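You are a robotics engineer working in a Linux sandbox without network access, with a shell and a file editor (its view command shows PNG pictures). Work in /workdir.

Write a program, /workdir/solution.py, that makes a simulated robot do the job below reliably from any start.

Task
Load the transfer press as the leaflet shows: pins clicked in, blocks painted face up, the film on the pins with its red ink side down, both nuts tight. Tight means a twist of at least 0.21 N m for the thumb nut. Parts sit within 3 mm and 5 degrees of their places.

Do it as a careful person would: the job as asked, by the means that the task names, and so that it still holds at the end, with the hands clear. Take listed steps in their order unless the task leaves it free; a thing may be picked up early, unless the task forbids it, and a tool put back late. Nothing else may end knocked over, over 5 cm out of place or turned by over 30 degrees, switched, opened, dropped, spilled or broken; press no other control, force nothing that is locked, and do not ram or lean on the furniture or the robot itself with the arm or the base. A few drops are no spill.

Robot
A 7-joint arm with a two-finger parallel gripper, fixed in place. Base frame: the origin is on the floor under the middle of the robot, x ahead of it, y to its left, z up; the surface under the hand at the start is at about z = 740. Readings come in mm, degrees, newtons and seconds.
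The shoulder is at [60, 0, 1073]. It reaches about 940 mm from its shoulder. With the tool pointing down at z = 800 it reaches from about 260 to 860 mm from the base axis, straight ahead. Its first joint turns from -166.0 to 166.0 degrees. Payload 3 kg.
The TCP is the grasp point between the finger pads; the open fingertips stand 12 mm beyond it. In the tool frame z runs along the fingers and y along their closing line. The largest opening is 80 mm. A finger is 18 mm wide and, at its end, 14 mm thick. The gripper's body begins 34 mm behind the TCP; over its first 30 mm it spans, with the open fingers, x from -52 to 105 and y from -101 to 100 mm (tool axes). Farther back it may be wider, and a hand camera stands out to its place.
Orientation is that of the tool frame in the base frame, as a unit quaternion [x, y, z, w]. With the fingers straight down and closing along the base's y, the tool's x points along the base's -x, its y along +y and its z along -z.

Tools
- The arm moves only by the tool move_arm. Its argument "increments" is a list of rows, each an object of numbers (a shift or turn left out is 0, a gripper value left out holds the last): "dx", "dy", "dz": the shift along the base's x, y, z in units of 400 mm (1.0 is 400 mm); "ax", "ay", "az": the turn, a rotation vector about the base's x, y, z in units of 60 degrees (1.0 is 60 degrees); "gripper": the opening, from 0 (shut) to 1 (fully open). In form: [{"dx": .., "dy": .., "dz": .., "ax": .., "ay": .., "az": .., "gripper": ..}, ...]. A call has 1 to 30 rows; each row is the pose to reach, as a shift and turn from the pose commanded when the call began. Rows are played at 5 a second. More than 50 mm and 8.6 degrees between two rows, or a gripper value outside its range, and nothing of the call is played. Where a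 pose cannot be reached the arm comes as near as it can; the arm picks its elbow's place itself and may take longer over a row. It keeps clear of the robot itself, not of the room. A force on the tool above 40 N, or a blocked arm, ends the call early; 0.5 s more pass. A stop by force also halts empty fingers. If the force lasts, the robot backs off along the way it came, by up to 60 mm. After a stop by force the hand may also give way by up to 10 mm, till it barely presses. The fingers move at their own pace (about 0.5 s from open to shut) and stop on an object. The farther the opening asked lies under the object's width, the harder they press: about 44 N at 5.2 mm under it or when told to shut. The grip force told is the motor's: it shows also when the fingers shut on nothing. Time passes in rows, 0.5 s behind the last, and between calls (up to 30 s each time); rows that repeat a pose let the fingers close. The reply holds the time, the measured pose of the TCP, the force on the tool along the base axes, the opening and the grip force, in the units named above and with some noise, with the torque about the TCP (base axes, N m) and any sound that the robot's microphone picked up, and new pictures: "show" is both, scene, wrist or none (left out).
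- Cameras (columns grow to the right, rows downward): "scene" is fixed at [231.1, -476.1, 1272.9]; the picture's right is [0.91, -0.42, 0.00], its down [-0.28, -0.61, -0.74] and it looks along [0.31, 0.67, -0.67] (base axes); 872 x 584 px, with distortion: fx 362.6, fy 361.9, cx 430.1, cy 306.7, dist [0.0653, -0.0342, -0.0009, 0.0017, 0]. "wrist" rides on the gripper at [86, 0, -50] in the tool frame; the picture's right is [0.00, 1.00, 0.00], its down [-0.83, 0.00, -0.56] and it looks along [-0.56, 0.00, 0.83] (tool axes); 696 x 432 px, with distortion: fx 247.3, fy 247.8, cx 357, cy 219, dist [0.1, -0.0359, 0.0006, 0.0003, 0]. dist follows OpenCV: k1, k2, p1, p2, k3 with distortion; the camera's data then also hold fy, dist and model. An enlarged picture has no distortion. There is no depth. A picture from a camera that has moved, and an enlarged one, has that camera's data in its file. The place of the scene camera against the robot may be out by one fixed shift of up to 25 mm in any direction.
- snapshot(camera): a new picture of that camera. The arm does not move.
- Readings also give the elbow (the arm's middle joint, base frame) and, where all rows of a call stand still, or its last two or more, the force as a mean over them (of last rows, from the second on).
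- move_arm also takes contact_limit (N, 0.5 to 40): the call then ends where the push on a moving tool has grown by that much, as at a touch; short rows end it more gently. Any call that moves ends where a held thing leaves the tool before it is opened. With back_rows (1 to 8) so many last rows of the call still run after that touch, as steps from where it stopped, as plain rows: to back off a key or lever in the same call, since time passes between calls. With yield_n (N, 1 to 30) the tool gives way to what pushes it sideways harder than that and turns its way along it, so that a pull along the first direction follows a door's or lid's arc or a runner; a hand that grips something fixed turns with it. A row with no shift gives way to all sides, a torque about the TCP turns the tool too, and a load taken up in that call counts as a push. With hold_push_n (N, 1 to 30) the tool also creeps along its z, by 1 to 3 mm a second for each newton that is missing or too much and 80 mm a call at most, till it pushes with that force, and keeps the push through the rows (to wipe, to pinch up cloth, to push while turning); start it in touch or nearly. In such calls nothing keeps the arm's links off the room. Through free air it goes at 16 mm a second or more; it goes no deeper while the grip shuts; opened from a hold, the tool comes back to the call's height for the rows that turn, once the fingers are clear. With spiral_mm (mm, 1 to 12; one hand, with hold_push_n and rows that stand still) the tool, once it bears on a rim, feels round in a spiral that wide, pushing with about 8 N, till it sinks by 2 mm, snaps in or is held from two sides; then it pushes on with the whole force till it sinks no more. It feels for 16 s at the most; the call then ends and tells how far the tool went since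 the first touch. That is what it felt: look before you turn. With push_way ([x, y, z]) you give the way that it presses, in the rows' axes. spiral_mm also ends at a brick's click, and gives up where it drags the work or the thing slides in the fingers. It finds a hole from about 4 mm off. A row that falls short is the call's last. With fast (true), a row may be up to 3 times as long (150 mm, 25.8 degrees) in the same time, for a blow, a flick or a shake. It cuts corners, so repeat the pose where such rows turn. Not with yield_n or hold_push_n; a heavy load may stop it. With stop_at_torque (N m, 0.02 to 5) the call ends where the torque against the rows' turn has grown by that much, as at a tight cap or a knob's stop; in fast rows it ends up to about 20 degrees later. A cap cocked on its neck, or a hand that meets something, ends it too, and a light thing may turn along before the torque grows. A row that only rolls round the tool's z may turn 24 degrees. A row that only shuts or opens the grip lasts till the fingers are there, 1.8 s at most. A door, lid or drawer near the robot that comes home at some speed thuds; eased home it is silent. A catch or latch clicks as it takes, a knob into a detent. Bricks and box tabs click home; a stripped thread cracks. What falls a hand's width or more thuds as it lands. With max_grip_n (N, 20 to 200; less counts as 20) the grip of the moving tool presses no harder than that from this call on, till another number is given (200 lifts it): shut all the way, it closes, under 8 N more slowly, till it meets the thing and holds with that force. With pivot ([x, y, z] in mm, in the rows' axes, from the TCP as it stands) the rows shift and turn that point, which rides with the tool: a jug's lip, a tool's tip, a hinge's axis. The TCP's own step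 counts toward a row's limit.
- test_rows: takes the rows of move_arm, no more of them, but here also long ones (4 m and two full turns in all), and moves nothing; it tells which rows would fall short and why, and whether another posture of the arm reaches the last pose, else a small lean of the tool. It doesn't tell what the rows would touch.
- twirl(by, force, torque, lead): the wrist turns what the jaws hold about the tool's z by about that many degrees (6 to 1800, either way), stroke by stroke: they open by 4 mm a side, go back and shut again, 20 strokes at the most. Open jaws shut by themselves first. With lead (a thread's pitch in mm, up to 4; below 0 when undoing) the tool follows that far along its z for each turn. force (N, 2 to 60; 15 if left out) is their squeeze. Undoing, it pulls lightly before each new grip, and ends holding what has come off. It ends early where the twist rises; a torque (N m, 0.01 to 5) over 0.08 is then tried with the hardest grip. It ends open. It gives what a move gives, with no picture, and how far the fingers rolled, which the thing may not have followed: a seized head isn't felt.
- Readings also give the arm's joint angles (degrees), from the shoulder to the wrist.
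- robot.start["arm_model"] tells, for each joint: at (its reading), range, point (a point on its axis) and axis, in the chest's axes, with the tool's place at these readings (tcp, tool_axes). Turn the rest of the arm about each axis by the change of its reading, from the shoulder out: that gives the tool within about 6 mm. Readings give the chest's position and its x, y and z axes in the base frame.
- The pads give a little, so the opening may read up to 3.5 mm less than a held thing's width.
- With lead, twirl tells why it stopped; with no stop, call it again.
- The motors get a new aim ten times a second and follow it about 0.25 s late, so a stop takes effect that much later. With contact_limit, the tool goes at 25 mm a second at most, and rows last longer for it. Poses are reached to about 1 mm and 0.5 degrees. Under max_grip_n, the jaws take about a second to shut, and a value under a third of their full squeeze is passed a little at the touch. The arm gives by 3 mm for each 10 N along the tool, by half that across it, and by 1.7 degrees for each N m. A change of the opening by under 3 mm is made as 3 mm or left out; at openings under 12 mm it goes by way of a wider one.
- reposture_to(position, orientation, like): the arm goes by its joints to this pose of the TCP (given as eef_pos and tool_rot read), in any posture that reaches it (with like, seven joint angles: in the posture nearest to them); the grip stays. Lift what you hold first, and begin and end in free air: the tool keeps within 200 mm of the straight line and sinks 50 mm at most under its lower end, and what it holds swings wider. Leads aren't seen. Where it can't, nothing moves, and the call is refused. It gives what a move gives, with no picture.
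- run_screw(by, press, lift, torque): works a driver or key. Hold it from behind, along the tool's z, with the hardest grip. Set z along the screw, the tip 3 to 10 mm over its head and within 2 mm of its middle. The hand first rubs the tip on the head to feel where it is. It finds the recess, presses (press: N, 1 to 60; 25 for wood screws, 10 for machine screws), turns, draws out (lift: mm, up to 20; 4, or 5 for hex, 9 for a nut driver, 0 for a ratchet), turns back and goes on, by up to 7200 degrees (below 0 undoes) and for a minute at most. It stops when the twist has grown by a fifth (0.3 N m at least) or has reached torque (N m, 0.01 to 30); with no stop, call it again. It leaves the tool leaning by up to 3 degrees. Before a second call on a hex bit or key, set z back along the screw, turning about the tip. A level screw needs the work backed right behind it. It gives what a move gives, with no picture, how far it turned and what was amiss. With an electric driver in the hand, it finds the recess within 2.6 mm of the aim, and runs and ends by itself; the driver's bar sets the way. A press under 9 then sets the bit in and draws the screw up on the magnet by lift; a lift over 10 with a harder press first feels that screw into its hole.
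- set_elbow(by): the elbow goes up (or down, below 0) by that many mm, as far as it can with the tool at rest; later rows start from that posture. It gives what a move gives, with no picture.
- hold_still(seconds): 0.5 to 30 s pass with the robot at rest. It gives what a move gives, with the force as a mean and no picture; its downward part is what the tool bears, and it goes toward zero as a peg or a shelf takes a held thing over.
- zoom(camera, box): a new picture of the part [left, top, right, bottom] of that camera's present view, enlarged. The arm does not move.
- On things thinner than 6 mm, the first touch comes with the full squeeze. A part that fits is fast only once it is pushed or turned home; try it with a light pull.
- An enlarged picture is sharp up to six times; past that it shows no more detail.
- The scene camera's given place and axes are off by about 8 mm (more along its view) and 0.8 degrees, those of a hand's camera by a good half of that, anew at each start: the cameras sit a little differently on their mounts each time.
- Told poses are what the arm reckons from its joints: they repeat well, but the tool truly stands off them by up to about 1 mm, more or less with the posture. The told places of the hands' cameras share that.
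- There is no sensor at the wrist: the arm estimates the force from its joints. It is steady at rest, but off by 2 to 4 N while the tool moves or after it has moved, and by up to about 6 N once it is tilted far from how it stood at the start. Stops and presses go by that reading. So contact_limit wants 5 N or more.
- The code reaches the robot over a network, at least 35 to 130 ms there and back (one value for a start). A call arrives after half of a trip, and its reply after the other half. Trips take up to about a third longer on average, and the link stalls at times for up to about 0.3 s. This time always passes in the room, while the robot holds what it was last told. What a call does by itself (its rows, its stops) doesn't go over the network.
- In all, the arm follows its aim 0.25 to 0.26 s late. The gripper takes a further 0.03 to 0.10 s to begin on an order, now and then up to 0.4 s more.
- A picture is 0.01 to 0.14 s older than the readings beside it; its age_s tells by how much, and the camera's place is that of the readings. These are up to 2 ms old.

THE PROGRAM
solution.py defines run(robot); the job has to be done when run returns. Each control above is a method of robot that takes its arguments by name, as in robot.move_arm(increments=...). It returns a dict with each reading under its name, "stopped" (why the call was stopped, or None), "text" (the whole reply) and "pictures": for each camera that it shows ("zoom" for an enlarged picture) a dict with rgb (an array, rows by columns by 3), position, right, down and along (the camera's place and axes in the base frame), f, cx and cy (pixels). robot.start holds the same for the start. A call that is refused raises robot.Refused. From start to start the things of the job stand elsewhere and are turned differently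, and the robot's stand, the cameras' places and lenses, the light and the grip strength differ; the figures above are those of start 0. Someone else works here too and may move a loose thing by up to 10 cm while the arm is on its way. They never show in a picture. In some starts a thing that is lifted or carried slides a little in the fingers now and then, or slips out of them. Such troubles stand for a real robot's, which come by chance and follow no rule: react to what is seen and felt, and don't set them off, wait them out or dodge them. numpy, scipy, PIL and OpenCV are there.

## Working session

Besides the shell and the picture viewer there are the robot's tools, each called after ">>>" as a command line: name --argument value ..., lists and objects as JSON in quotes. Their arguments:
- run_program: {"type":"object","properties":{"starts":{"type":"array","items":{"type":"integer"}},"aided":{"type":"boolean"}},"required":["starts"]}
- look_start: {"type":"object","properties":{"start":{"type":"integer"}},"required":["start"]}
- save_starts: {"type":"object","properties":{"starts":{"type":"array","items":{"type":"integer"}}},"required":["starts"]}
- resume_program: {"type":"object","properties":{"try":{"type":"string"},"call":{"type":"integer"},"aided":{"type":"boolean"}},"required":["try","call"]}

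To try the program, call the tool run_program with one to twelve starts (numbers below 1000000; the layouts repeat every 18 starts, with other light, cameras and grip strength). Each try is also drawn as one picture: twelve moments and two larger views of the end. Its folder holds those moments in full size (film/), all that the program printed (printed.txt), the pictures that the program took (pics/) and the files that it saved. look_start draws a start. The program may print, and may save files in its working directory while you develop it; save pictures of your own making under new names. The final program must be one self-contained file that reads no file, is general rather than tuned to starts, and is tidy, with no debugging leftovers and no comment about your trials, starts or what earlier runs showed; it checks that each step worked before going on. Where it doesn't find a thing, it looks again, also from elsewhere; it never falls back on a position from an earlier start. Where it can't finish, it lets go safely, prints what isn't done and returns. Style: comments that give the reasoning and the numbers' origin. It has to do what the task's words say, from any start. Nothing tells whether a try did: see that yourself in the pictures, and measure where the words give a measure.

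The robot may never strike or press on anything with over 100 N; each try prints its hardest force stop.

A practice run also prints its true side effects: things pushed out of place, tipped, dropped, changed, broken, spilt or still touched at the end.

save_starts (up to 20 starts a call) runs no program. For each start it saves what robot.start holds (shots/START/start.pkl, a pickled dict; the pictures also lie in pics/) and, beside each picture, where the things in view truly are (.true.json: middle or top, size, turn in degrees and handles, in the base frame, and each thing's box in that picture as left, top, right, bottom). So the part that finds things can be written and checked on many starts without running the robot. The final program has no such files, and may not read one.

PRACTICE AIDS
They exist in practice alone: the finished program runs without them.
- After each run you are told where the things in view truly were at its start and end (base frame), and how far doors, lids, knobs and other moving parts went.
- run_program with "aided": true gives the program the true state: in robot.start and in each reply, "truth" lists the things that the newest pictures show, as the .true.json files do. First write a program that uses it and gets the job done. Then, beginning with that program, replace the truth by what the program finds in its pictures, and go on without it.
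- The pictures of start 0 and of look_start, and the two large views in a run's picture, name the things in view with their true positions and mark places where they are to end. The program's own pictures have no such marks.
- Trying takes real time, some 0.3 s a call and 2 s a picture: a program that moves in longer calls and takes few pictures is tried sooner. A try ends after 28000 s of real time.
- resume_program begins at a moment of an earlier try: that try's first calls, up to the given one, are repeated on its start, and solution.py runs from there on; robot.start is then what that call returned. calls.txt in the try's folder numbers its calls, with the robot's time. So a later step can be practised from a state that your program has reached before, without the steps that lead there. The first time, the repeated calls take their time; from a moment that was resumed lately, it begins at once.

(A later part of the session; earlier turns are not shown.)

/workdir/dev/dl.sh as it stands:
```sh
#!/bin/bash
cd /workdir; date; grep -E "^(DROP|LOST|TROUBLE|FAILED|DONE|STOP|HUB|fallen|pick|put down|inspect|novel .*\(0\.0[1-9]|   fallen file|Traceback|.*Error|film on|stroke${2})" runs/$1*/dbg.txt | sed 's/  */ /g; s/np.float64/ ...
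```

>>> run_program --starts '[115,116,117,118,119,120,121,122,123,124,125,126]'

```text
start 115: the program ran to its end; ended at 547 s after 236 calls; force stops 0; side effects: tp pin1 is still touched; picture: runs/058_start115/film.png
truly, at the start (base frame, mm): white painting block middle [585.0, 255.0, 749.0], turned -179.0 degrees; yellow painting block middle [490.0, 298.0, 749.0], turned 30.0 degrees; blue painting block middle [421.0, 433.0, 749.0], turned 121.0 degrees; pressure collar middle [471.0, 727.0, 745.0], turned 37.0 degrees; pressure collar middle [283.0, 562.0, 761.0], turned 42.0 degrees; mounted film middle [392.0, 662.0, 823.0], turned -45.0 degrees; press platen middle [794.0, 292.0, 761.0], turned 42.0 degrees; register pin middle [410.0, 787.0, 747.0], turned 120.0 degrees; thumb nut middle [545.0, 347.0, 748.0], turned -156.0 degrees; register pin middle [475.0, 387.0, 747.0], turned 5.0 degrees; thumb nut middle [172.0, 600.0, 748.0], turned -49.0 degrees; fittings board middle [310.0, 547.0, 748.0], turned -53.0 degrees
truly, at the end (base frame, mm): white painting block middle [585.0, 255.0, 749.0], turned -179.0 degrees; yellow painting block middle [490.0, 298.0, 749.0], turned 30.0 degrees; blue painting block middle [421.0, 433.0, 749.0], turned 121.0 degrees; pressure collar middle [471.0, 727.0, 745.0], turned 37.0 degrees; pressure collar middle [283.0, 562.0, 761.0], turned 42.0 degrees; mounted film middle [392.0, 662.0, 823.0], turned -45.0 degrees; press platen middle [794.0, 292.0, 761.0], turned 42.0 degrees; register pin middle [410.0, 787.0, 747.0], turned 120.0 degrees; thumb nut middle [545.0, 347.0, 748.0], turned -156.0 degrees; register pin middle [565.0, 537.0, 970.0], turned 146.0 degrees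; thumb nut middle [172.0, 600.0, 748.0], turned -49.0 degrees; leaflet middle [687.0, 588.0, 873.0], turned -45.0 degrees; transfer press middle [569.0, 470.0, 789.0], turned -45.0 degrees; film holder middle [390.0, 660.0, 756.0], turned -45.0 degrees; fittings board middle [310.0, 547.0, 748.0], turned -53.0 degrees
truly, parts that move: brown mailer left inner wall turns from 90 (shut) to 0 (open) degrees: -0 at the start, -0 to -0 on the way, -0 at the end; brown mailer left wall top turns from 90 (shut) to 0 (open) degrees: -0 at the start, -0 to -0 on the way, -0 at the end; brown mailer left outer wall turns from 90 (shut) to 0 (open) degrees: -0 at the start, -0 to -0 on the way, -0 at the end; brown mailer left back ear turns from 90 (shut) to 0 (open) degrees: 0 at the start, 0 to 0 on the way, 0 at the end
Trouble with the first pin: the first pin is no longer where it was.
Stopped: 32 is not a number from 1 to 30. Not done: load the first pin, load the second pin, load the white block, load the yellow block, load the blue block, load the film, load the platen, load the first collar, load the second collar, load the first nut, load the second nut, run down the first nut, run down the second nut, tighten the first nut, tighten the second nut.

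start 116: the program ran to its end; ended at 2051 s after 1310 calls; force stops 0; side effects: none; picture: runs/058_start116/film.png
truly, at the start (base frame, mm): white painting block middle [318.0, 384.0, 749.0], turned -157.0 degrees; yellow painting block middle [482.0, 396.0, 749.0], turned 171.0 degrees; blue painting block middle [222.0, 377.0, 749.0], turned -178.0 degrees; pressure collar middle [-44.0, 443.0, 745.0], turned -71.0 degrees; pressure collar middle [181.0, 403.0, 745.0], turned 87.0 degrees; mounted film middle [48.0, 553.0, 823.0], turned 0.0 degrees; press platen middle [626.0, 637.0, 761.0], turned 78.0 degrees; register pin middle [190.0, 449.0, 747.0], turned -44.0 degrees; thumb nut middle [59.0, 377.0, 764.0], turned -74.0 degrees; register pin middle [51.0, 324.0, 747.0], turned 31.0 degrees; thumb nut middle [270.0, 352.0, 748.0], turned -144.0 degrees
truly, at the end (base frame, mm): pressure collar middle [199.0, 522.0, 823.0], turned 137.0 degrees; pressure collar middle [437.0, 516.0, 823.0], turned -114.0 degrees; mounted film middle [318.0, 514.0, 799.0], turned -1.0 degrees; press platen middle [317.0, 519.0, 821.0], turned -2.0 degrees; register pin middle [269.0, 575.0, 788.0], turned -90.0 degrees; thumb nut middle [199.0, 521.0, 836.0], turned 117.0 degrees; register pin middle [369.0, 573.0, 788.0], turned -75.0 degrees; thumb nut middle [437.0, 516.0, 836.0], turned 116.0 degrees; transfer press middle [318.0, 530.0, 789.0], turned -1.0 degrees; leaflet middle [320.0, 702.0, 873.0], turned 0.0 degrees; brown mailer left inner wall middle [724.0, 468.0, 741.0], turned to -0.0 degrees (shut 90.0, open 0.0); brown mailer left wall top middle [755.0, 468.0, 741.0], turned to -0.0 degrees (shut 90.0, open 0.0);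 brown mailer left outer wall middle [787.0, 468.0, 741.0], turned to -0.0 degrees (shut 90.0, open 0.0); brown mailer left back ear middle [798.0, 547.0, 741.0], turned to 0.0 degrees (shut 90.0, open 0.0)
truly, parts that move: brown mailer left inner wall turns from 90 (shut) to 0 (open) degrees: -0 at the start, -0 to -0 on the way, -0 at the end; brown mailer left wall top turns from 90 (shut) to 0 (open) degrees: -0 at the start, -0 to -0 on the way, -0 at the end; brown mailer left outer wall turns from 90 (shut) to 0 (open) degrees: -0 at the start, -0 to -0 on the way, -0 at the end; brown mailer left back ear turns from 90 (shut) to 0 (open) degrees: 0 at the start, 0 to 0 on the way, 0 at the end; brown mailer left lid wing turns from 90 (shut) to 0 (open) degrees: 0 at the start, 0 to 0 on the way, 0 at the end; brown mailer left front ear turns from 90 (shut) to 0 (open) degrees: -0 at the start, -0 to -0 on the way, -0 at the end
The press is loaded.
The first nut bore a twist of 0.46 N m, so it is tight.
The second nut bore a twist of 0.32 N m, so it is tight.

start 117: the program ran to its end; ended at 2432 s after 1197 calls; force stops 0; side effects: none; picture: runs/058_start117/film.png
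truly, at the start (base frame, mm): white painting block middle [360.0, 366.0, 749.0], turned -52.0 degrees; yellow painting block middle [439.0, 294.0, 749.0], turned 67.0 degrees; blue painting block middle [281.0, 412.0, 749.0], turned -40.0 degrees; pressure collar middle [195.0, 459.0, 752.0], turned -131.0 degrees; pressure collar middle [103.0, 519.0, 745.0], turned -100.0 degrees; mounted film middle [242.0, 673.0, 823.0], turned -42.0 degrees; press platen middle [626.0, 242.0, 761.0], turned 35.0 degrees; register pin middle [76.0, 560.0, 747.0], turned -60.0 degrees; thumb nut middle [272.0, 750.0, 748.0], turned -2.0 degrees; register pin middle [76.0, 641.0, 747.0], turned 87.0 degrees; thumb nut middle [232.0, 413.0, 748.0], turned -175.0 degrees; fittings board middle [172.0, 568.0, 748.0], turned -45.0 degrees; film holder middle [240.0, 671.0, 756.0], turned -42.0 degrees
truly, at the end (base frame, mm): pressure collar middle [296.0, 380.0, 752.0], turned 145.0 degrees; pressure collar middle [335.0, 546.0, 823.0], turned 172.0 degrees; mounted film middle [417.0, 459.0, 799.0], turned -45.0 degrees; press platen middle [420.0, 462.0, 821.0], turned 135.0 degrees; register pin middle [423.0, 536.0, 789.0], turned -130.0 degrees; thumb nut middle [272.0, 750.0, 748.0], turned -2.0 degrees; register pin middle [494.0, 466.0, 789.0], turned -120.0 degrees; thumb nut middle [232.0, 413.0, 748.0], turned -175.0 degrees; transfer press middle [427.0, 470.0, 789.0], turned -45.0 degrees; fittings board middle [172.0, 568.0, 748.0], turned -45.0 degrees; leaflet middle [546.0, 588.0, 873.0], turned -45.0 degrees; film holder middle [240.0, 671.0, 756.0], turned -42.0 degrees
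truly, parts that move: brown mailer left inner wall turns from 90 (shut) to 0 (open) degrees: -0 at the start, -0 to -0 on the way, -0 at the end; brown mailer left wall top turns from 90 (shut) to 0 (open) degrees: -0 at the start, -0 to -0 on the way, -0 at the end; brown mailer left outer wall turns from 90 (shut) to 0 (open) degrees: -0 at the start, -0 to -0 on the way, -0 at the end; brown mailer left back ear turns from 90 (shut) to 0 (open) degrees: 0 at the start, 0 to 0 on the way, 0 at the end; brown mailer left lid wing turns from 90 (shut) to 0 (open) degrees: 0 at the start, 0 to 0 on the way, 0 at the end; brown mailer left front ear turns from 90 (shut) to 0 (open) degrees: -0 at the start, -0 to -0 on the way, -0 at the end
Trouble with the second collar: the second collar will not lie as it is needed.
Trouble with the second collar: the second collar will not lie as it is needed.
Trouble with the second collar: the second collar will not lie as it is needed.
Stopped: the second collar will not lie as it is needed. Not done: load the second collar, load the first nut, load the second nut, run down the first nut, run down the second nut, tighten the first nut, tighten the second nut.

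start 118: the program ran to its end; ended at 1898 s after 1246 calls; force stops 0; side effects: none; picture: runs/058_start118/film.png
truly, at the start (base frame, mm): white painting block middle [516.0, 200.0, 749.0], turned -51.0 degrees; yellow painting block middle [626.0, 104.0, 749.0], turned -107.0 degrees; blue painting block middle [439.0, 281.0, 749.0], turned 51.0 degrees; pressure collar middle [307.0, 491.0, 745.0], turned 169.0 degrees; pressure collar middle [460.0, 577.0, 745.0], turned 122.0 degrees; mounted film middle [424.0, 489.0, 823.0], turned -40.0 degrees; press platen middle [805.0, 56.0, 761.0], turned 43.0 degrees; register pin middle [487.0, 135.0, 747.0], turned 75.0 degrees; thumb nut middle [312.0, 326.0, 752.0], turned 25.0 degrees; register pin middle [399.0, 216.0, 747.0], turned -26.0 degrees; thumb nut middle [566.0, 167.0, 748.0], turned -171.0 degrees; transfer press middle [604.0, 293.0, 789.0], turned -45.0 degrees; fittings board middle [349.0, 391.0, 748.0], turned -45.0 degrees; film holder middle [422.0, 487.0, 756.0], turned -40.0 degrees; leaflet middle [722.0, 411.0, 873.0], turned -45.0 degrees
truly, at the end (base frame, mm): pressure collar middle [510.0, 368.0, 822.0], turned -17.0 degrees; pressure collar middle [675.0, 197.0, 823.0], turned -34.0 degrees; mounted film middle [590.0, 278.0, 799.0], turned -45.0 degrees; press platen middle [592.0, 283.0, 821.0], turned -46.0 degrees; register pin middle [667.0, 285.0, 788.0], turned -128.0 degrees; thumb nut middle [511.0, 368.0, 835.0], turned 3.0 degrees; thumb nut middle [676.0, 197.0, 835.0], turned 36.0 degrees; transfer press middle [601.0, 290.0, 789.0], turned -46.0 degrees; leaflet middle [722.0, 411.0, 873.0], turned -45.0 degrees; brown mailer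 left inner wall middle [842.0, -40.0, 741.0], turned to -0.0 degrees (shut 90.0, open 0.0); brown mailer left wall top middle [865.0, -62.0, 741.0], turned to -0.0 degrees (shut 90.0, open 0.0); brown mailer left outer wall middle [887.0, -85.0, 741.0], turned to -0.0 degrees (shut 90.0, open 0.0); brown mailer left back ear middle [950.0, -36.0, 741.0], turned to 0.0 degrees (shut 90.0, open 0.0)
truly, parts that move: brown mailer left inner wall turns from 90 (shut) to 0 (open) degrees: -0 at the start, -0 to -0 on the way, -0 at the end; brown mailer left wall top turns from 90 (shut) to 0 (open) degrees: -0 at the start, -0 to -0 on the way, -0 at the end; brown mailer left outer wall turns from 90 (shut) to 0 (open) degrees: -0 at the start, -0 to -0 on the way, -0 at the end; brown mailer left back ear turns from 90 (shut) to 0 (open) degrees: 0 at the start, 0 to 0 on the way, 0 at the end; brown mailer left lid wing turns from 90 (shut) to 0 (open) degrees: 0 at the start, 0 to 0 on the way, 0 at the end; brown mailer left front ear turns from 90 (shut) to 0 (open) degrees: -0 at the start, -0 to -0 on the way, -0 at the end
The press is loaded.
The first nut bore a twist of 0.39 N m, so it is tight.
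The second nut bore a twist of 0.52 N m, so it is tight.

start 119: the program ran to its end; ended at 2070 s after 1389 calls; force stops 0; side effects: none; picture: runs/058_start119/film.png
truly, at the start (base frame, mm): white painting block middle [532.0, 33.0, 749.0], turned -43.0 degrees; yellow painting block middle [571.0, -57.0, 749.0], turned 108.0 degrees; blue painting block middle [423.0, 136.0, 749.0], turned -46.0 degrees; pressure collar middle [445.0, 183.0, 745.0], turned 32.0 degrees; pressure collar middle [350.0, 144.0, 745.0], turned 51.0 degrees; mounted film middle [384.0, 387.0, 823.0], turned -44.0 degrees; press platen middle [728.0, -75.0, 761.0], turned -133.0 degrees; register pin middle [465.0, 73.0, 747.0], turned 121.0 degrees; thumb nut middle [239.0, 371.0, 748.0], turned 115.0 degrees; register pin middle [397.0, 225.0, 747.0], turned 150.0 degrees; thumb nut middle [546.0, -20.0, 748.0], turned -156.0 degrees; transfer press middle [568.0, 187.0, 789.0], turned -45.0 degrees; fittings board middle [300.0, 295.0, 748.0], turned -43.0 degrees; leaflet middle [687.0, 305.0, 873.0], turned -45.0 degrees; film holder middle [383.0, 385.0, 756.0], turned -44.0 degrees
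truly, at the end (base frame, mm): pressure collar middle [474.0, 264.0, 822.0], turned -69.0 degrees; pressure collar middle [637.0, 92.0, 823.0], turned 126.0 degrees; mounted film middle [552.0, 174.0, 799.0], turned -46.0 degrees; press platen middle [556.0, 178.0, 821.0], turned 133.0 degrees; register pin middle [631.0, 180.0, 788.0], turned -142.0 degrees; thumb nut middle [475.0, 265.0, 835.0], turned 155.0 degrees; register pin middle [562.0, 252.0, 788.0], turned -131.0 degrees; thumb nut middle [638.0, 92.0, 836.0], turned 118.0 degrees; transfer press middle [564.0, 186.0, 789.0], turned -47.0 degrees; leaflet middle [687.0, 305.0, 873.0], turned -45.0 degrees; brown mailer left inner wall middle [807.0, -146.0, 741.0], turned to -0.0 degrees (shut 90.0, open 0.0); brown mailer left wall top middle [829.0, -168.0, 741.0], turned to -0.0 degrees (shut 90.0, open 0.0); brown mailer left outer wall middle [852.0, -191.0, 741.0], turned to -0.0 degrees (shut 90.0, open 0.0); brown mailer left back ear middle [915.0, -142.0, 741.0], turned to 0.0 degrees (shut 90.0, open 0.0)
truly, parts that move: brown mailer left inner wall turns from 90 (shut) to 0 (open) degrees: -0 at the start, -0 to -0 on the way, -0 at the end; brown mailer left wall top turns from 90 (shut) to 0 (open) degrees: -0 at the start, -0 to -0 on the way, -0 at the end; brown mailer left outer wall turns from 90 (shut) to 0 (open) degrees: -0 at the start, -0 to -0 on the way, -0 at the end; brown mailer left back ear turns from 90 (shut) to 0 (open) degrees: 0 at the start, 0 to 0 on the way, 0 at the end; brown mailer left lid wing turns from 90 (shut) to 0 (open) degrees: 0 at the start, 0 to 0 on the way, 0 at the end; brown mailer left front ear turns from 90 (shut) to 0 (open) degrees: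 -0 at the start, -0 to -0 on the way, -0 at the end
Trouble with the yellow block: a move ended early (stopped in row 2: the held thing left the tool; the commanded pose is now the measured one).
Trouble with the yellow block: the yellow block slipped out of the fingers.
Trouble with the yellow block: the yellow block is no longer where it was.
The press is loaded.
The first nut bore a twist of 0.18 N m, so it is not surely tight.
The second nut bore a twist of 0.41 N m, so it is tight.

start 120: the program ran to its end; ended at 2192 s after 1333 calls; force stops 1, the hardest at 40 N; side effects: none; picture: runs/058_start120/film.png
truly, at the start (base frame, mm): white painting block middle [464.0, 75.0, 749.0], turned 121.0 degrees; yellow painting block middle [542.0, 14.0, 749.0], turned 37.0 degrees; blue painting block middle [403.0, 177.0, 749.0], turned 111.0 degrees; pressure collar middle [254.0, 226.0, 745.0], turned -36.0 degrees; pressure collar middle [323.0, 291.0, 761.0], turned -156.0 degrees; mounted film middle [387.0, 378.0, 823.0], turned -42.0 degrees; press platen middle [808.0, -5.0, 761.0], turned 42.0 degrees; register pin middle [511.0, 508.0, 747.0], turned 12.0 degrees; thumb nut middle [396.0, 69.0, 748.0], turned 25.0 degrees; register pin middle [417.0, 497.0, 747.0], turned -179.0 degrees; thumb nut middle [238.0, 342.0, 752.0], turned 131.0 degrees; transfer press middle [568.0, 187.0, 789.0], turned -45.0 degrees; leaflet middle [687.0, 305.0, 873.0], turned -45.0 degrees
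truly, at the end (base frame, mm): pressure collar middle [637.0, 90.0, 823.0], turned -143.0 degrees; pressure collar middle [473.0, 263.0, 823.0], turned 68.0 degrees; mounted film middle [551.0, 173.0, 799.0], turned -46.0 degrees; press platen middle [554.0, 177.0, 821.0], turned -47.0 degrees; register pin middle [629.0, 178.0, 788.0], turned -86.0 degrees; thumb nut middle [473.0, 263.0, 836.0], turned 165.0 degrees; register pin middle [561.0, 251.0, 788.0], turned -155.0 degrees; thumb nut middle [637.0, 90.0, 836.0], turned 31.0 degrees; transfer press middle [563.0, 184.0, 789.0], turned -47.0 degrees; leaflet middle [687.0, 305.0, 873.0], turned -45.0 degrees; brown mailer left inner wall middle [807.0, -146.0, 741.0], turned to -0.0 degrees (shut 90.0, open 0.0); brown mailer left wall top middle [829.0, -168.0, 741.0], turned to -0.0 degrees (shut 90.0, open 0.0); brown mailer left outer wall middle [852.0, -191.0, 741.0], turned to -0.0 degrees (shut 90.0, open 0.0); brown mailer left back ear middle [915.0, -142.0, 741.0], turned to 0.0 degrees (shut 90.0, open 0.0)
truly, parts that move: brown mailer left inner wall turns from 90 (shut) to 0 (open) degrees: -0 at the start, -0 to -0 on the way, -0 at the end; brown mailer left wall top turns from 90 (shut) to 0 (open) degrees: -0 at the start, -0 to -0 on the way, -0 at the end; brown mailer left outer wall turns from 90 (shut) to 0 (open) degrees: -0 at the start, -0 to -0 on the way, -0 at the end; brown mailer left back ear turns from 90 (shut) to 0 (open) degrees: 0 at the start, 0 to 0 on the way, 0 at the end; brown mailer left lid wing turns from 90 (shut) to 0 (open) degrees: 0 at the start, 0 to 0 on the way, 0 at the end; brown mailer left front ear turns from 90 (shut) to 0 (open) degrees: -0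 at the start, -0 to -0 on the way, -0 at the end
The press is loaded.
The first nut bore a twist of 0.32 N m, so it is tight.
The second nut bore a twist of 0.26 N m, so it is tight.

start 121: the program ran to its end; ended at 2381 s after 1571 calls; force stops 0; side effects: none; picture: runs/058_start121/film.png
truly, at the start (base frame, mm): white painting block middle [325.0, 504.0, 749.0], turned -28.0 degrees; yellow painting block middle [431.0, 508.0, 749.0], turned -125.0 degrees; blue painting block middle [250.0, 500.0, 749.0], turned 0.0 degrees; pressure collar middle [186.0, 518.0, 745.0], turned -99.0 degrees; pressure collar middle [87.0, 437.0, 745.0], turned 91.0 degrees; mounted film middle [61.0, 653.0, 823.0], turned 2.0 degrees; press platen middle [643.0, 632.0, 761.0], turned 82.0 degrees; register pin middle [53.0, 449.0, 747.0], turned 0.0 degrees; thumb nut middle [26.0, 741.0, 748.0], turned -111.0 degrees; register pin middle [-42.0, 493.0, 747.0], turned 79.0 degrees; thumb nut middle [198.0, 469.0, 748.0], turned 72.0 degrees
truly, at the end (base frame, mm): pressure collar middle [198.0, 622.0, 823.0], turned 179.0 degrees; pressure collar middle [436.0, 616.0, 823.0], turned -92.0 degrees; mounted film middle [318.0, 613.0, 799.0], turned -1.0 degrees; press platen middle [318.0, 618.0, 821.0], turned -1.0 degrees; register pin middle [268.0, 675.0, 788.0], turned -84.0 degrees; thumb nut middle [198.0, 622.0, 836.0], turned 29.0 degrees; register pin middle [368.0, 673.0, 788.0], turned -98.0 degrees; thumb nut middle [436.0, 616.0, 836.0], turned -16.0 degrees; transfer press middle [317.0, 630.0, 789.0], turned -1.0 degrees; leaflet middle [320.0, 802.0, 873.0], turned 0.0 degrees
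truly, parts that move: brown mailer left inner wall turns from 90 (shut) to 0 (open) degrees: -0 at the start, -0 to -0 on the way, -0 at the end; brown mailer left wall top turns from 90 (shut) to 0 (open) degrees: -0 at the start, -0 to -0 on the way, -0 at the end; brown mailer left outer wall turns from 90 (shut) to 0 (open) degrees: -0 at the start, -0 to -0 on the way, -0 at the end; brown mailer left back ear turns from 90 (shut) to 0 (open) degrees: 0 at the start, 0 to 0 on the way, 0 at the end; brown mailer left lid wing turns from 90 (shut) to 0 (open) degrees: 0 at the start, 0 to 0 on the way, 0 at the end; brown mailer left front ear turns from 90 (shut) to 0 (open) degrees: -0 at the start, -0 to -0 on the way, -0 at the end
Trouble with the second nut: the second nut slipped out of the fingers.
The press is loaded.
The first nut bore a twist of 0.32 N m, so it is tight.
The second nut bore a twist of 0.36 N m, so it is tight.

start 122: the program ran to its end; ended at 2125 s after 1391 calls; force stops 0; side effects: none; picture: runs/058_start122/film.png
truly, at the start (base frame, mm): white painting block middle [338.0, 600.0, 749.0], turned 6.0 degrees; yellow painting block middle [480.0, 604.0, 749.0], turned -161.0 degrees; blue painting block middle [217.0, 559.0, 749.0], turned -170.0 degrees; pressure collar middle [200.0, 640.0, 745.0], turned 145.0 degrees; pressure collar middle [130.0, 557.0, 745.0], turned -30.0 degrees; mounted film middle [48.0, 753.0, 823.0], turned 0.0 degrees; press platen middle [616.0, 682.0, 761.0], turned 77.0 degrees; register pin middle [-68.0, 666.0, 747.0], turned 101.0 degrees; thumb nut middle [298.0, 583.0, 748.0], turned -72.0 degrees; register pin middle [85.0, 535.0, 747.0], turned 135.0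 degrees; thumb nut middle [39.0, 664.0, 764.0], turned -118.0 degrees
truly, at the end (base frame, mm): pressure collar middle [199.0, 720.0, 822.0], turned -87.0 degrees; pressure collar middle [437.0, 713.0, 823.0], turned 35.0 degrees; mounted film middle [317.0, 712.0, 799.0], turned -2.0 degrees; press platen middle [318.0, 716.0, 821.0], turned -1.0 degrees; register pin middle [270.0, 773.0, 788.0], turned -87.0 degrees; thumb nut middle [199.0, 720.0, 835.0], turned 46.0 degrees; register pin middle [370.0, 771.0, 788.0], turned -98.0 degrees; thumb nut middle [437.0, 714.0, 836.0], turned -77.0 degrees; transfer press middle [318.0, 728.0, 789.0], turned -2.0 degrees; leaflet middle [320.0, 902.0, 873.0], turned 0.0 degrees; brown mailer left inner wall middle [724.0, 668.0, 741.0], turned to -0.0 degrees (shut 90.0, open 0.0); brown mailer left wall top middle [755.0, 668.0, 741.0], turned to -0.0 degrees (shut 90.0, open 0.0); brown mailer left outer wall middle [787.0, 668.0, 741.0], turned to -0.0 degrees (shut 90.0, open 0.0); brown mailer left back ear middle [798.0, 747.0, 741.0], turned to 0.0 degrees (shut 90.0, open 0.0)
truly, parts that move: brown mailer left inner wall turns from 90 (shut) to 0 (open) degrees: -0 at the start, -0 to -0 on the way, -0 at the end; brown mailer left wall top turns from 90 (shut) to 0 (open) degrees: -0 at the start, -0 to -0 on the way, -0 at the end; brown mailer left outer wall turns from 90 (shut) to 0 (open) degrees: -0 at the start, -0 to -0 on the way, -0 at the end; brown mailer left front ear turns from 90 (shut) to 0 (open) degrees: -0 at the start, -0 to -0 on the way, -0 at the end; brown mailer left back ear turns from 90 (shut) to 0 (open) degrees: 0 at the start, 0 to 0 on the way, 0 at the end
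Trouble with the second pin: a move ended early (stopped in row 5: the held thing left the tool; the commanded pose is now the measured one).
The press is loaded.
The first nut bore a twist of 0.47 N m, so it is tight.
The second nut bore a twist of 0.53 N m, so it is tight.

start 123: the program ran to its end; ended at 790 s after 359 calls; force stops 0; side effects: none; picture: runs/058_start123/film.png
truly, at the start (base frame, mm): white painting block middle [589.0, 94.0, 749.0], turned 107.0 degrees; yellow painting block middle [712.0, 203.0, 749.0], turned -39.0 degrees; blue painting block middle [416.0, 259.0, 749.0], turned 127.0 degrees; pressure collar middle [513.0, 213.0, 745.0], turned 27.0 degrees; pressure collar middle [252.0, 420.0, 761.0], turned 97.0 degrees; mounted film middle [389.0, 534.0, 823.0], turned -45.0 degrees; press platen middle [809.0, 135.0, 761.0], turned 35.0 degrees; register pin middle [470.0, 313.0, 747.0], turned -45.0 degrees; thumb nut middle [211.0, 458.0, 764.0], turned -123.0 degrees; register pin middle [350.0, 301.0, 747.0], turned -108.0 degrees; thumb nut middle [466.0, 159.0, 748.0], turned 111.0 degrees; fittings board middle [285.0, 437.0, 748.0], turned -40.0 degrees; film holder middle [387.0, 532.0, 756.0], turned -45.0 degrees
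truly, at the end (base frame, mm): white painting block middle [589.0, 94.0, 749.0], turned 107.0 degrees; yellow painting block middle [712.0, 203.0, 749.0], turned -39.0 degrees; blue painting block middle [416.0, 259.0, 749.0], turned 127.0 degrees; pressure collar middle [513.0, 213.0, 745.0], turned 27.0 degrees; pressure collar middle [252.0, 420.0, 761.0], turned 97.0 degrees; mounted film middle [389.0, 534.0, 823.0], turned -45.0 degrees; press platen middle [809.0, 135.0, 761.0], turned 35.0 degrees; register pin middle [635.0, 325.0, 790.0], turned -122.0 degrees; thumb nut middle [211.0, 458.0, 764.0], turned -123.0 degrees; register pin middle [564.0, 395.0, 789.0], turned -134.0 degrees; thumb nut middle [466.0, 159.0, 748.0], turned 111.0 degrees; leaflet middle [687.0, 447.0, 873.0], turned -45.0 degrees; transfer press middle [568.0, 328.0, 789.0], turned -45.0 degrees; film holder middle [387.0, 532.0, 756.0], turned -45.0 degrees; fittings board middle [285.0, 437.0, 748.0], turned -40.0 degrees
truly, parts that move: brown mailer left inner wall turns from 90 (shut) to 0 (open) degrees: -0 at the start, -0 to -0 on the way, -0 at the end; brown mailer left wall top turns from 90 (shut) to 0 (open) degrees: -0 at the start, -0 to -0 on the way, -0 at the end; brown mailer left outer wall turns from 90 (shut) to 0 (open) degrees: -0 at the start, -0 to -0 on the way, -0 at the end; brown mailer left back ear turns from 90 (shut) to 0 (open) degrees: 0 at the start, 0 to 0 on the way, 0 at the end; brown mailer left lid wing turns from 90 (shut) to 0 (open) degrees: 0 at the start, 0 to 0 on the way, 0 at the end
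Trouble with the second pin: a move ended early (stopped in row 22: the held thing left the tool; the commanded pose is now the measured one).
Stopped: 32 is not a number from 1 to 30. Not done: load the second pin, load the white block, load the yellow block, load the blue block, load the film, load the platen, load the first collar, load the second collar, load the first nut, load the second nut, run down the first nut, run down the second nut, tighten the first nut, tighten the second nut.

start 124: the program ran to its end; ended at 2303 s after 1446 calls; force stops 0; side effects: none; picture: runs/058_start124/film.png
truly, at the start (base frame, mm): white painting block middle [370.0, 350.0, 749.0], turned -59.0 degrees; yellow painting block middle [436.0, 256.0, 749.0], turned 165.0 degrees; blue painting block middle [287.0, 383.0, 749.0], turned -21.0 degrees; pressure collar middle [137.0, 586.0, 761.0], turned -167.0 degrees; pressure collar middle [107.0, 508.0, 745.0], turned 90.0 degrees; mounted film middle [252.0, 662.0, 823.0], turned -43.0 degrees; press platen middle [665.0, 266.0, 761.0], turned 29.0 degrees; register pin middle [61.0, 551.0, 747.0], turned 158.0 degrees; thumb nut middle [108.0, 677.0, 748.0], turned -44.0 degrees; register pin middle [240.0, 450.0, 747.0], turned 28.0 degrees; thumb nut middle [218.0, 484.0, 752.0], turned -126.0 degrees; brown mailer left inner wall middle [665.0, 137.0, 741.0], turned to -0.0 degrees (shut 90.0, open 0.0); transfer press middle [427.0, 470.0, 789.0], turned -45.0 degrees; brown mailer left wall top middle [688.0, 115.0, 741.0], turned to -0.0 degrees (shut 90.0, open 0.0); brown mailer left front ear middle [662.0, 29.0, 741.0], turned to -0.0 degrees (shut 90.0, open 0.0); brown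 mailer left outer wall middle [711.0, 92.0, 741.0], turned to -0.0 degrees (shut 90.0, open 0.0)
truly, at the end (base frame, mm): pressure collar middle [332.0, 544.0, 823.0], turned 35.0 degrees; pressure collar middle [498.0, 373.0, 823.0], turned -27.0 degrees; mounted film middle [411.0, 456.0, 799.0], turned -46.0 degrees; press platen middle [415.0, 459.0, 821.0], turned 134.0 degrees; thumb nut middle [332.0, 544.0, 836.0], turned 109.0 degrees; register pin middle [489.0, 461.0, 788.0], turned -139.0 degrees; thumb nut middle [498.0, 373.0, 836.0], turned -156.0 degrees; transfer press middle [423.0, 466.0, 789.0], turned -46.0 degrees; leaflet middle [546.0, 588.0, 873.0], turned -45.0 degrees; brown mailer left inner wall middle [665.0, 137.0, 741.0], turned to -0.0 degrees (shut 90.0, open 0.0); brown mailer left wall top middle [688.0, 115.0, 741.0], turned to -0.0 degrees (shut 90.0, open 0.0); brown mailer left outer wall middle [711.0, 92.0, 741.0], turned to -0.0 degrees (shut 90.0, open 0.0); brown mailer left back ear middle [774.0, 141.0, 741.0], turned to 0.0 degrees (shut 90.0, open 0.0)
truly, parts that move: brown mailer left inner wall turns from 90 (shut) to 0 (open) degrees: -0 at the start, -0 to -0 on the way, -0 at the end; brown mailer left wall top turns from 90 (shut) to 0 (open) degrees: -0 at the start, -0 to -0 on the way, -0 at the end; brown mailer left front ear turns from 90 (shut) to 0 (open) degrees: -0 at the start, -0 to -0 on the way, -0 at the end; brown mailer left outer wall turns from 90 (shut) to 0 (open) degrees: -0 at the start, -0 to -0 on the way, -0 at the end; brown mailer left back ear turns from 90 (shut) to 0 (open) degrees: 0 at the start, 0 to 0 on the way, 0 at the end; brown mailer left lid wing turns from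 90 (shut) to 0 (open) degrees: 0 at the start, 0 to 0 on the way, 0 at the end
Trouble with the white block: a move ended early (stopped in row 1: the held thing left the tool; the commanded pose is now the measured one).
Trouble with the first nut: a move ended early (stopped in row 7: the held thing left the tool; the commanded pose is now the measured one).
The press is loaded.
The first nut bore a twist of 0.36 N m, so it is tight.
The second nut bore a twist of 0.31 N m, so it is tight.

start 125: the program ran to its end; ended at 2565 s after 1480 calls; force stops 0; side effects: none; picture: runs/058_start125/film.png
truly, at the start (base frame, mm): white painting block middle [566.0, 3.0, 749.0], turned 153.0 degrees; yellow painting block middle [472.0, 82.0, 749.0], turned 70.0 degrees; blue painting block middle [370.0, 158.0, 749.0], turned -66.0 degrees; pressure collar middle [428.0, 158.0, 745.0], turned 88.0 degrees; pressure collar middle [329.0, 216.0, 745.0], turned -110.0 degrees; mounted film middle [357.0, 427.0, 823.0], turned -45.0 degrees; press platen middle [792.0, 76.0, 761.0], turned 52.0 degrees; register pin middle [407.0, 495.0, 747.0], turned 157.0 degrees; thumb nut middle [312.0, 291.0, 764.0], turned -97.0 degrees; register pin middle [354.0, 261.0, 747.0], turned 6.0 degrees; thumb nut middle [238.0, 419.0, 755.0], turned -138.0 degrees; film holder middle [355.0, 425.0, 756.0], turned -45.0 degrees; fittings board middle [274.0, 326.0, 748.0], turned -48.0 degrees
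truly, at the end (base frame, mm): pressure collar middle [439.0, 299.0, 823.0], turned 13.0 degrees; pressure collar middle [603.0, 127.0, 823.0], turned 26.0 degrees; mounted film middle [518.0, 209.0, 799.0], turned -46.0 degrees; press platen middle [522.0, 213.0, 821.0], turned -46.0 degrees; register pin middle [595.0, 216.0, 788.0], turned 107.0 degrees; thumb nut middle [439.0, 299.0, 836.0], turned 70.0 degrees; register pin middle [526.0, 288.0, 788.0], turned 47.0 degrees; thumb nut middle [604.0, 128.0, 836.0], turned -150.0 degrees; transfer press middle [529.0, 221.0, 789.0], turned -46.0 degrees; leaflet middle [652.0, 341.0, 873.0], turned -45.0 degrees; brown mailer left inner wall middle [772.0, -110.0, 741.0], turned to -0.0 degrees (shut 90.0, open 0.0); brown mailer left wall top middle [794.0, -133.0, 741.0], turned to -0.0 degrees (shut 90.0, open 0.0); brown mailer left outer wall middle [817.0, -155.0, 741.0], turned to -0.0 degrees (shut 90.0, open 0.0); brown mailer left back ear middle [880.0, -107.0, 741.0], turned to 0.0 degrees (shut 90.0, open 0.0)
truly, parts that move: brown mailer left inner wall turns from 90 (shut) to 0 (open) degrees: -0 at the start, -0 to -0 on the way, -0 at the end; brown mailer left wall top turns from 90 (shut) to 0 (open) degrees: -0 at the start, -0 to -0 on the way, -0 at the end; brown mailer left outer wall turns from 90 (shut) to 0 (open) degrees: -0 at the start, -0 to -0 on the way, -0 at the end; brown mailer left back ear turns from 90 (shut) to 0 (open) degrees: 0 at the start, 0 to 0 on the way, 0 at the end; brown mailer left lid wing turns from 90 (shut) to 0 (open) degrees: 0 at the start, 0 to 0 on the way, 0 at the end; brown mailer left front ear turns from 90 (shut) to 0 (open) degrees: -0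 at the start, -0 to -0 on the way, -0 at the end
Trouble with the first pin: the first pin is no longer where it was.
The press is loaded.
The first nut bore a twist of 0.30 N m, so it is tight.
The second nut bore a twist of 0.30 N m, so it is tight.

start 126: the program ran to its end; ended at 1895 s after 1254 calls; force stops 0; side effects: none; picture: runs/058_start126/film.png
truly, at the start (base frame, mm): white painting block middle [476.0, 147.0, 749.0], turned -49.0 degrees; yellow painting block middle [686.0, 73.0, 749.0], turned 126.0 degrees; blue painting block middle [560.0, 72.0, 749.0], turned -131.0 degrees; pressure collar middle [337.0, 309.0, 761.0], turned 133.0 degrees; pressure collar middle [221.0, 318.0, 745.0], turned -65.0 degrees; mounted film middle [384.0, 467.0, 823.0], turned -41.0 degrees; press platen middle [757.0, 3.0, 761.0], turned 50.0 degrees; register pin middle [251.0, 442.0, 747.0], turned -149.0 degrees; thumb nut middle [312.0, 248.0, 748.0], turned -166.0 degrees; register pin middle [198.0, 409.0, 747.0], turned -131.0 degrees; thumb nut middle [467.0, 207.0, 748.0], turned -62.0 degrees
truly, at the end (base frame, mm): pressure collar middle [473.0, 334.0, 823.0], turned -34.0 degrees; pressure collar middle [638.0, 161.0, 823.0], turned 49.0 degrees; mounted film middle [552.0, 244.0, 799.0], turned -46.0 degrees; press platen middle [555.0, 249.0, 821.0], turned -47.0 degrees; register pin middle [630.0, 249.0, 788.0], turned -140.0 degrees; thumb nut middle [637.0, 161.0, 836.0], turned 61.0 degrees; register pin middle [561.0, 322.0, 788.0], turned -148.0 degrees; thumb nut middle [474.0, 334.0, 836.0], turned 103.0 degrees; transfer press middle [563.0, 255.0, 789.0], turned -47.0 degrees; leaflet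 middle [687.0, 376.0, 873.0], turned -45.0 degrees
truly, parts that move: brown mailer left inner wall turns from 90 (shut) to 0 (open) degrees: -0 at the start, -0 to -0 on the way, -0 at the end; brown mailer left wall top turns from 90 (shut) to 0 (open) degrees: -0 at the start, -0 to -0 on the way, -0 at the end; brown mailer left outer wall turns from 90 (shut) to 0 (open) degrees: -0 at the start, -0 to -0 on the way, -0 at the end; brown mailer left back ear turns from 90 (shut) to 0 (open) degrees: 0 at the start, 0 to 0 on the way, 0 at the end; brown mailer left lid wing turns from 90 (shut) to 0 (open) degrees: 0 at the start, 0 to 0 on the way, 0 at the end; brown mailer left front ear turns from 90 (shut) to 0 (open) degrees: -0 at the start, -0 to -0 on the way, -0 at the end
The press is loaded.
The first nut bore a twist of 0.42 N m, so it is tight.
The second nut bore a twist of 0.17 N m, so it is not surely tight.
```

```bash
cd /workdir; for s in 115 123; do echo "== $s"; grep -vE "^\s+(pic|cross|per view|lump)|^(lump|cross|tints|scene|calibrated|film|holder|novel)" runs/058_start$s/dbg.txt | sed 's/  */ /g; s/np.float64//g; s/array//' | tail -42 | cut -c1-190; done
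```

```text
== 115
inspect 1 0.04 ('PIN', ([ -21.79, -122.44, 7. , -15.7 , 0.96, -0.27, 0. ]))
inspect 2 0.02 ('PIN', ([ -5.45, -112.07, 7. , -176.04, -1. , -0.07, 0. ]))
fallen 0.13 [ -25.14 -124.61 12.73 173.87 -0.81 0.19 0.55]
elbow [ 33. 24.5 11.8 124.3 -0.1 32.4 -101.1]
inspect 1 0.52 ('PIN', ([ -33.52, -193.72, 6.99, -130.99, -0.66, -0.75, 0. ]))
inspect 2 0.61 ('PIN', ([ -33.99, -193.56, 6.99, -129.31, -0.63, -0.77, 0. ]))
inspect 3 0.65 ('PIN', ([ -34.02, -193.6 , 6.96, -129.18, -0.63, -0.78, 0. ]))
fallen 0.66 [ -34.03 -193.6 6.94 141.98 -0.63 -0.78 0. ]
pick first pin [ -34.02 -193.6 6.96 -129.18 -0.63 -0.78 0. ] tool [ -34.02 -193.6 15.63 -129.18 0.11 0.13 -0.98] cost 3.33 open 25.0 
confirm first pin 0.74 -0.01 [0.12 0.07 0.05]
 lower t403 tcp [ -34.28 -193.73 15.1 ] F [ 1.2 -0.2 0.7] w 24.8 g 0.0 stop | []
 grip t404 tcp [ -34.28 -193.73 15.1 ] F [ 1.3 -0.9 1.1] w 12.9 g 24.3 stop | []
 lift t406 tcp [ -34.14 -194.44 30.1 ] F [ 1.5 -0.9 -1.2] w 12.9 g 23.7 stop | []
put down first pin [123. -47. 47. -70. 0.34 -0.94 0. ] tool [123. -47. 55.67 -70. -0.06 0.16 -0.98] 42.0
held first pin 0.91 (0, 0, 0) [0.03 0.01 0.18] [0.1 0.04 0.06]
 lower t419 tcp [123.38 -47.23 55.4 ] F [ 0.4 -1.7 2.7] w 12.9 g 23.8 stop stopped in row 15: the force on the tool changed by as much | []
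inspect 1 0 None
inspect 2 0.65 ('PIN', ([120.18, -47.8 , 47.1 , -70.41, 0.34, -0.94, 0. ]))
fallen 0.65 [120.21 -47.76 47.8 64.37 0.34 -0.94 -0.03]
pick first pin [120.18 -47.8 47.1 -70.41 0.34 -0.94 0. ] tool [123.86 -58.17 55.03 109.59 -0.31 0.86 -0.41] cost 22.0 open 25.0 
elbow [ 23.5 32.7 10.8 102.3 -1.4 47.3 -111.4]
confirm first pin 0.81 0.25 [-0.2 -0.18 -0.05]
 lower t484 tcp [124.2 -59.11 55.4 ] F [ 1.2 -1.8 0.6] w 24.6 g 0.2 stop | []
 grip t485 tcp [124.41 -59.04 55.4 ] F [ 0.9 -1.7 0.3] w 13.1 g 24.0 stop | []
 lift t487 tcp [124.48 -58.97 70.6 ] F [ 0.7 -2.3 -1.4] w 13.1 g 24.1 stop | []
via -50.0
elbow [ 24.7 37.5 0.3 115.6 126.8 47.2 23.3]
held first pin 0.82 (0, 0, 0) [ 0.16 -0.26 -0.07] [-0.46 0.02 -0.09]
press seen 0.72 [0.01 0.49 0.21]
 lower t511 tcp [-49.7 36.76 66. ] F [ 0.9 -1.1 0.6] w 13.1 g 23.5 stop stopped in row 16: the force on the tool changed by as much | []
left 5.25
 push t512 tcp [-49.7 38.03 64.7 ] F [ 0.5 -2.3 13.3] w 13.1 g 24.2 stop | []
left 3.95
held first pin 0.85 (0, 0, 0) [ 0.31 3.99 -0.15] [ 0.34 0.01 -0.51]
stands 4.27
press pin [-50. 44. 80.8 -75. 0. 0. -1. ]
 lower t531 tcp [-50.03 44.75 84.6 ] F [-0.2 -1. 4.3] w 0.0 g 17.7 stop | []
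left 3.8
 press t533 tcp [-50.38 46.52 83.8 ] F [-2.1 -2.1 17.7] w 0.0 g 18.5 stop | []
left 3.0
 press t534 tcp [-50.31 47.43 83.4 ] F [-3.7 -3.7 25.2] w 0.0 g 18.3 stop | []
left 2.6
== 123
inspect 1 0.6 ('PIN', ([77.76, -7.3 , 47. , 17.82, 0.95, 0.31, 0. ]))
inspect 2 0.54 ('PIN', ([77.81, -7.3 , 46.99, 17.9 , 0.95, 0.31, 0. ]))
inspect 3 0.49 ('PIN', ([77.93, -7.28, 47.04, 18.01, 0.95, 0.31, 0. ]))
fallen 0.6 [77.85 -7.29 47.83 17.99 0.95 0.31 0.08]
inspect 1 0.59 ('PIN', ([77.83, -7.38, 47. , 17.82, 0.95, 0.31, 0. ]))
inspect 2 0.57 ('PIN', ([77.84, -7.32, 47.01, 17.92, 0.95, 0.31, 0. ]))
elbow [ 20.3 25.9 7.1 112.8 2.1 43.9 -119.6]
inspect 3 0.51 ('PIN', ([77.85, -7.33, 47.04, 17.99, 0.95, 0.31, 0. ]))
fallen 0.63 [ 77.66 -7.35 49.01 -36.24 0.95 0.31 0.11]
pick second pin [ 77.66 -7.35 49.01 -36.24 0.95 0.31 0.11] tool [77.66 -7.35 59.75 18. 0.17 0.05 -0.98] cost 6.33 open 25.0 
elbow [ 48.8 29.8 -26. 111.2 11.3 41.5 72.4]
confirm second pin 0.85 -0.04 [ 0.36 -0.39 -0.13]
 lower t668 tcp [78.94 -6.62 60.1 ] F [ 0.2 -0.3 1.1] w 25.2 g 0.1 stop | []
 grip t670 tcp [78.87 -6.69 59.3 ] F [ 0.6 -0.3 1.3] w 12.6 g 38.2 stop | []
 lift t671 tcp [78.58 -7.26 74.7 ] F [ 0.5 -0.4 -0.8] w 12.6 g 38.3 stop | []
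put down second pin [123. -47. 47. -80. 0.17 -0.98 0. ] tool [123.2 -48.13 57.69 -80. 0.01 -0.07 -1. ] 38.78
held second pin 0.83 (0, 0, 0) [ 0. -0.74 -0.06] [-1.06 -0.05 0.15]
 lower t686 tcp [123.51 -49.87 58.6 ] F [-0.2 -1.6 1.1] w 12.6 g 38.2 stop stopped in row 15: the force on the tool changed by as much | []
inspect 1 0.76 ('PIN', ([123.22, -47.24, 47. , -79.55, 0.18, -0.98, 0. ]))
inspect 2 0.71 ('PIN', ([123.17, -47.47, 47.04, -80.29, 0.17, -0.99, 0. ]))
pick second pin [123.17 -47.47 47.04 -80.29 0.17 -0.99 0. ] tool [125.02 -58.31 54.96 99.71 -0.15 0.9 -0.41] cost 22.0 open 25.0 
confirm second pin 0.79 0.43 [-0.18 -0.04 -0.03]
 lower t730 tcp [124.63 -58.22 54.7 ] F [-0.7 1. 1.8] w 25.4 g 0.1 stop | []
 grip t731 tcp [124.56 -58.15 54.5 ] F [-0.7 1. 1.9] w 12.8 g 37.8 stop | []
 lift t732 tcp [124.49 -58.08 69.2 ] F [-0.8 -0.4 1. ] w 12.8 g 37.9 stop | []
via 50.0
elbow [-11.5 34.7 22.9 125.4 122.8 42.2 11.9]
held second pin 0.87 (0, 0, 0) [ 0.01 -0.66 -0. ] [ 0.16 -0.03 -0.3 ]
press seen 0.81 [-0.07 0.17 0.27]
 lower t755 tcp [50.7 37.25 67.8 ] F [ 1.2 -0.4 3.5] w 12.8 g 37.9 stop stopped in row 12: the force on the tool changed by as much | []
left 7.95
 push t756 tcp [50.63 37.88 63.7 ] F [ 0.3 -1.4 14.6] w 12.8 g 38.0 stop | []
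left 3.85
held second pin 0.88 (0, 0, 0) [-0.13 2.19 0.06] [-0.49 0. 0.39]
stands 3.71
press pin [ 50. 44. 80.8 -60. 0. 0. -1. ]
 lower t774 tcp [49.86 44.32 83.9 ] F [-0.6 -1.5 2.3] w 0.0 g 29.2 stop stopped in row 15: the force on the tool changed by as much | []
left 3.1
 press t776 tcp [50.43 45.73 83.4 ] F [-1.7 -1.2 17.8] w 0.0 g 29.0 stop | []
left 2.6
 press t777 tcp [51.13 46.44 83.1 ] F [-3. -4. 24.9] w 0.0 g 29.2 stop | []
left 2.3
```

```bash
cd /workdir; for f in runs/0[2-5]*/dbg.txt; do if grep -q "^press pin" $f; then echo "== $f"; grep -B7 -A7 "^press pin" $f | grep -E "push|press|stands|lower|held" | sed 's/  */ /g; s/stopped in row/row/; s/: the force on the tool changed by as much//; s/ stop / /' | cut -c1-130; fi; done | tail -90; grep -h " push " runs/0[45]*/dbg.txt | sed 's/.*F \[/[/' | awk '{n++; if ($0 ~ /click|snap/) c++} END {print n, c}'
```

```text
== runs/043_start94/dbg.txt
 lower t271 tcp [-51.18 35.35 66.4 ] F [1.3 0. 2.1] w 12.6 g 25.8 row 13 | []
 push t272 tcp [-50.69 37.4 61. ] F [ 1.1 1.5 14. ] w 13.2 g 25.9 | []
held first pin 0.82 (0, 0, 0) [-0.11 5.99 0.06] [-0.66 0.06 -0.56]
stands 3.26
press pin [-50. 44. 80.8 -60. 0. 0. -1. ]
 lower t289 tcp [-49.57 44.47 83.2 ] F [-1.4 0. 2.4] w 0.0 g 20.2 row 15 | []
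 press t291 tcp [-48.79 46.1 82.4 ] F [-2.2 0. 17.2] w 0.0 g 19.7 | []
 press t292 tcp [-49.01 45.89 79. ] F [-4.8 -2.5 24.3] w 0.0 g 20.1 | ['heard: snap']
 lower t422 tcp [50.85 35.14 63.4 ] F [2.1 0.7 2.3] w 13.0 g 26.3 row 17 | []
 push t424 tcp [50.85 35.28 63.1 ] F [1.1 1.5 9.3] w 13.2 g 25.9 | []
held second pin 0.92 (0, 0, 0) [-0.41 -0.97 0.18] [-0.39 0.15 -0.42]
stands 4.67
press pin [ 50. 44. 80.8 -75. 0. 0. -1. ]
 lower t441 tcp [50.63 44.54 83.9 ] F [0.4 0.9 4.3] w 0.0 g 19.7 | []
 press t442 tcp [50.84 45.89 79.1 ] F [-1.6 1. 17. ] w 0.0 g 19.9 | ['heard: snap']
== runs/044_start101/dbg.txt
 lower t502 tcp [50.8 36.32 67.7 ] F [0.1 0.6 3.7] w 12.8 g 42.1 row 11 | []
 push t503 tcp [50.73 36.1 63.3 ] F [-4.3 -2.3 14.8] w 12.8 g 41.7 | []
held second pin 0.9 (0, 0, 0) [-0. -0.22 0. ] [-0.2 0.04 0.07]
stands 3.49
press pin [ 50. 44. 80.8 -75. 0. 0. -1. ]
 lower t521 tcp [50.95 44.24 85. ] F [-1.4 0.6 0.7] w 0.0 g 33.0 row 15 | []
 press t522 tcp [51.09 45.08 80.7 ] F [-2.2 0.6 17.7] w 0.0 g 32.9 | ['heard: snap']
== runs/044_start98/dbg.txt
 lower t493 tcp [50.61 36.34 65.1 ] F [ 1.6 -0.8 2.1] w 12.9 g 33.5 row 15 | []
 push t495 tcp [50.6 37.04 63.1 ] F [-1.3 -4.5 14.7] w 12.9 g 33.9 | []
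held second pin 0.89 (0, 0, 0) [-0.3 1.35 0.14] [ 0.03 0.03 -0.19]
stands 3.59
press pin [ 50. 44. 80.8 -75. 0. 0. -1. ]
 lower t512 tcp [50. 45.24 84.1 ] F [-1.2 -0.9 3. ] w 0.0 g 26.6 row 15 | []
 press t514 tcp [50.4 45.44 80.2 ] F [-2.1 -2.1 17.5] w 0.0 g 26.7 | ['heard: snap']
== runs/044_start99/dbg.txt
 lower t559 tcp [-51.01 36.44 68.7 ] F [2.6 1.2 3.9] w 13.2 g 26.0 row 10 | []
 push t561 tcp [-51.01 36.44 63.5 ] F [ 0.3 -0.8 14.2] w 13.2 g 25.9 | []
held first pin 0.81 (0, 0, 0) [ 0.08 1.01 -0.04] [-0.26 -0.1 -0.04]
stands 3.96
press pin [-50. 44. 80.8 -60. 0. 0. -1. ]
 lower t578 tcp [-50.79 44.57 84. ] F [ 0.1 -0.6 7.7] w 0.0 g 20.5 | []
 press t579 tcp [-50.22 45.42 79.9 ] F [-0.9 -0.5 18. ] w 0.0 g 20.0 | ['heard: snap']
== runs/058_start115/dbg.txt
 lower t511 tcp [-49.7 36.76 66. ] F [ 0.9 -1.1 0.6] w 13.1 g 23.5 row 16 | []
 push t512 tcp [-49.7 38.03 64.7 ] F [ 0.5 -2.3 13.3] w 13.1 g 24.2 | []
held first pin 0.85 (0, 0, 0) [ 0.31 3.99 -0.15] [ 0.34 0.01 -0.51]
stands 4.27
press pin [-50. 44. 80.8 -75. 0. 0. -1. ]
 lower t531 tcp [-50.03 44.75 84.6 ] F [-0.2 -1. 4.3] w 0.0 g 17.7 | []
 press t533 tcp [-50.38 46.52 83.8 ] F [-2.1 -2.1 17.7] w 0.0 g 18.5 | []
 press t534 tcp [-50.31 47.43 83.4 ] F [-3.7 -3.7 25.2] w 0.0 g 18.3 | []
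== runs/058_start116/dbg.txt
 lower t378 tcp [-51.44 35.1 67.7 ] F [-2.6 -0.1 3.1] w 13.0 g 34.5 row 12 | []
 push t380 tcp [-51.54 35.6 64. ] F [-4.4 -2.4 14.9] w 13.0 g 33.8 | []
held first pin 0.83 (0, 0, 0) [-0.11 0.74 0.05] [-0.1 0.02 -0.03]
stands 4.1
press pin [-50. 44. 80.8 -60. 0. 0. -1. ]
 lower t398 tcp [-49.86 45.2 84.3 ] F [-2.5 0.2 1.9] w 0.0 g 26.6 row 14 | []
 press t399 tcp [-49.76 45.6 79.9 ] F [-3.2 -1.8 16.6] w 0.0 g 26.6 | ['heard: snap']
== runs/058_start123/dbg.txt
 lower t755 tcp [50.7 37.25 67.8 ] F [ 1.2 -0.4 3.5] w 12.8 g 37.9 row 12 | []
 push t756 tcp [50.63 37.88 63.7 ] F [ 0.3 -1.4 14.6] w 12.8 g 38.0 | []
held second pin 0.88 (0, 0, 0) [-0.13 2.19 0.06] [-0.49 0. 0.39]
stands 3.71
press pin [ 50. 44. 80.8 -60. 0. 0. -1. ]
 lower t774 tcp [49.86 44.32 83.9 ] F [-0.6 -1.5 2.3] w 0.0 g 29.2 row 15 | []
 press t776 tcp [50.43 45.73 83.4 ] F [-1.7 -1.2 17.8] w 0.0 g 29.0 | []
 press t777 tcp [51.13 46.44 83.1 ] F [-3. -4. 24.9] w 0.0 g 29.2 | []
82 53
```

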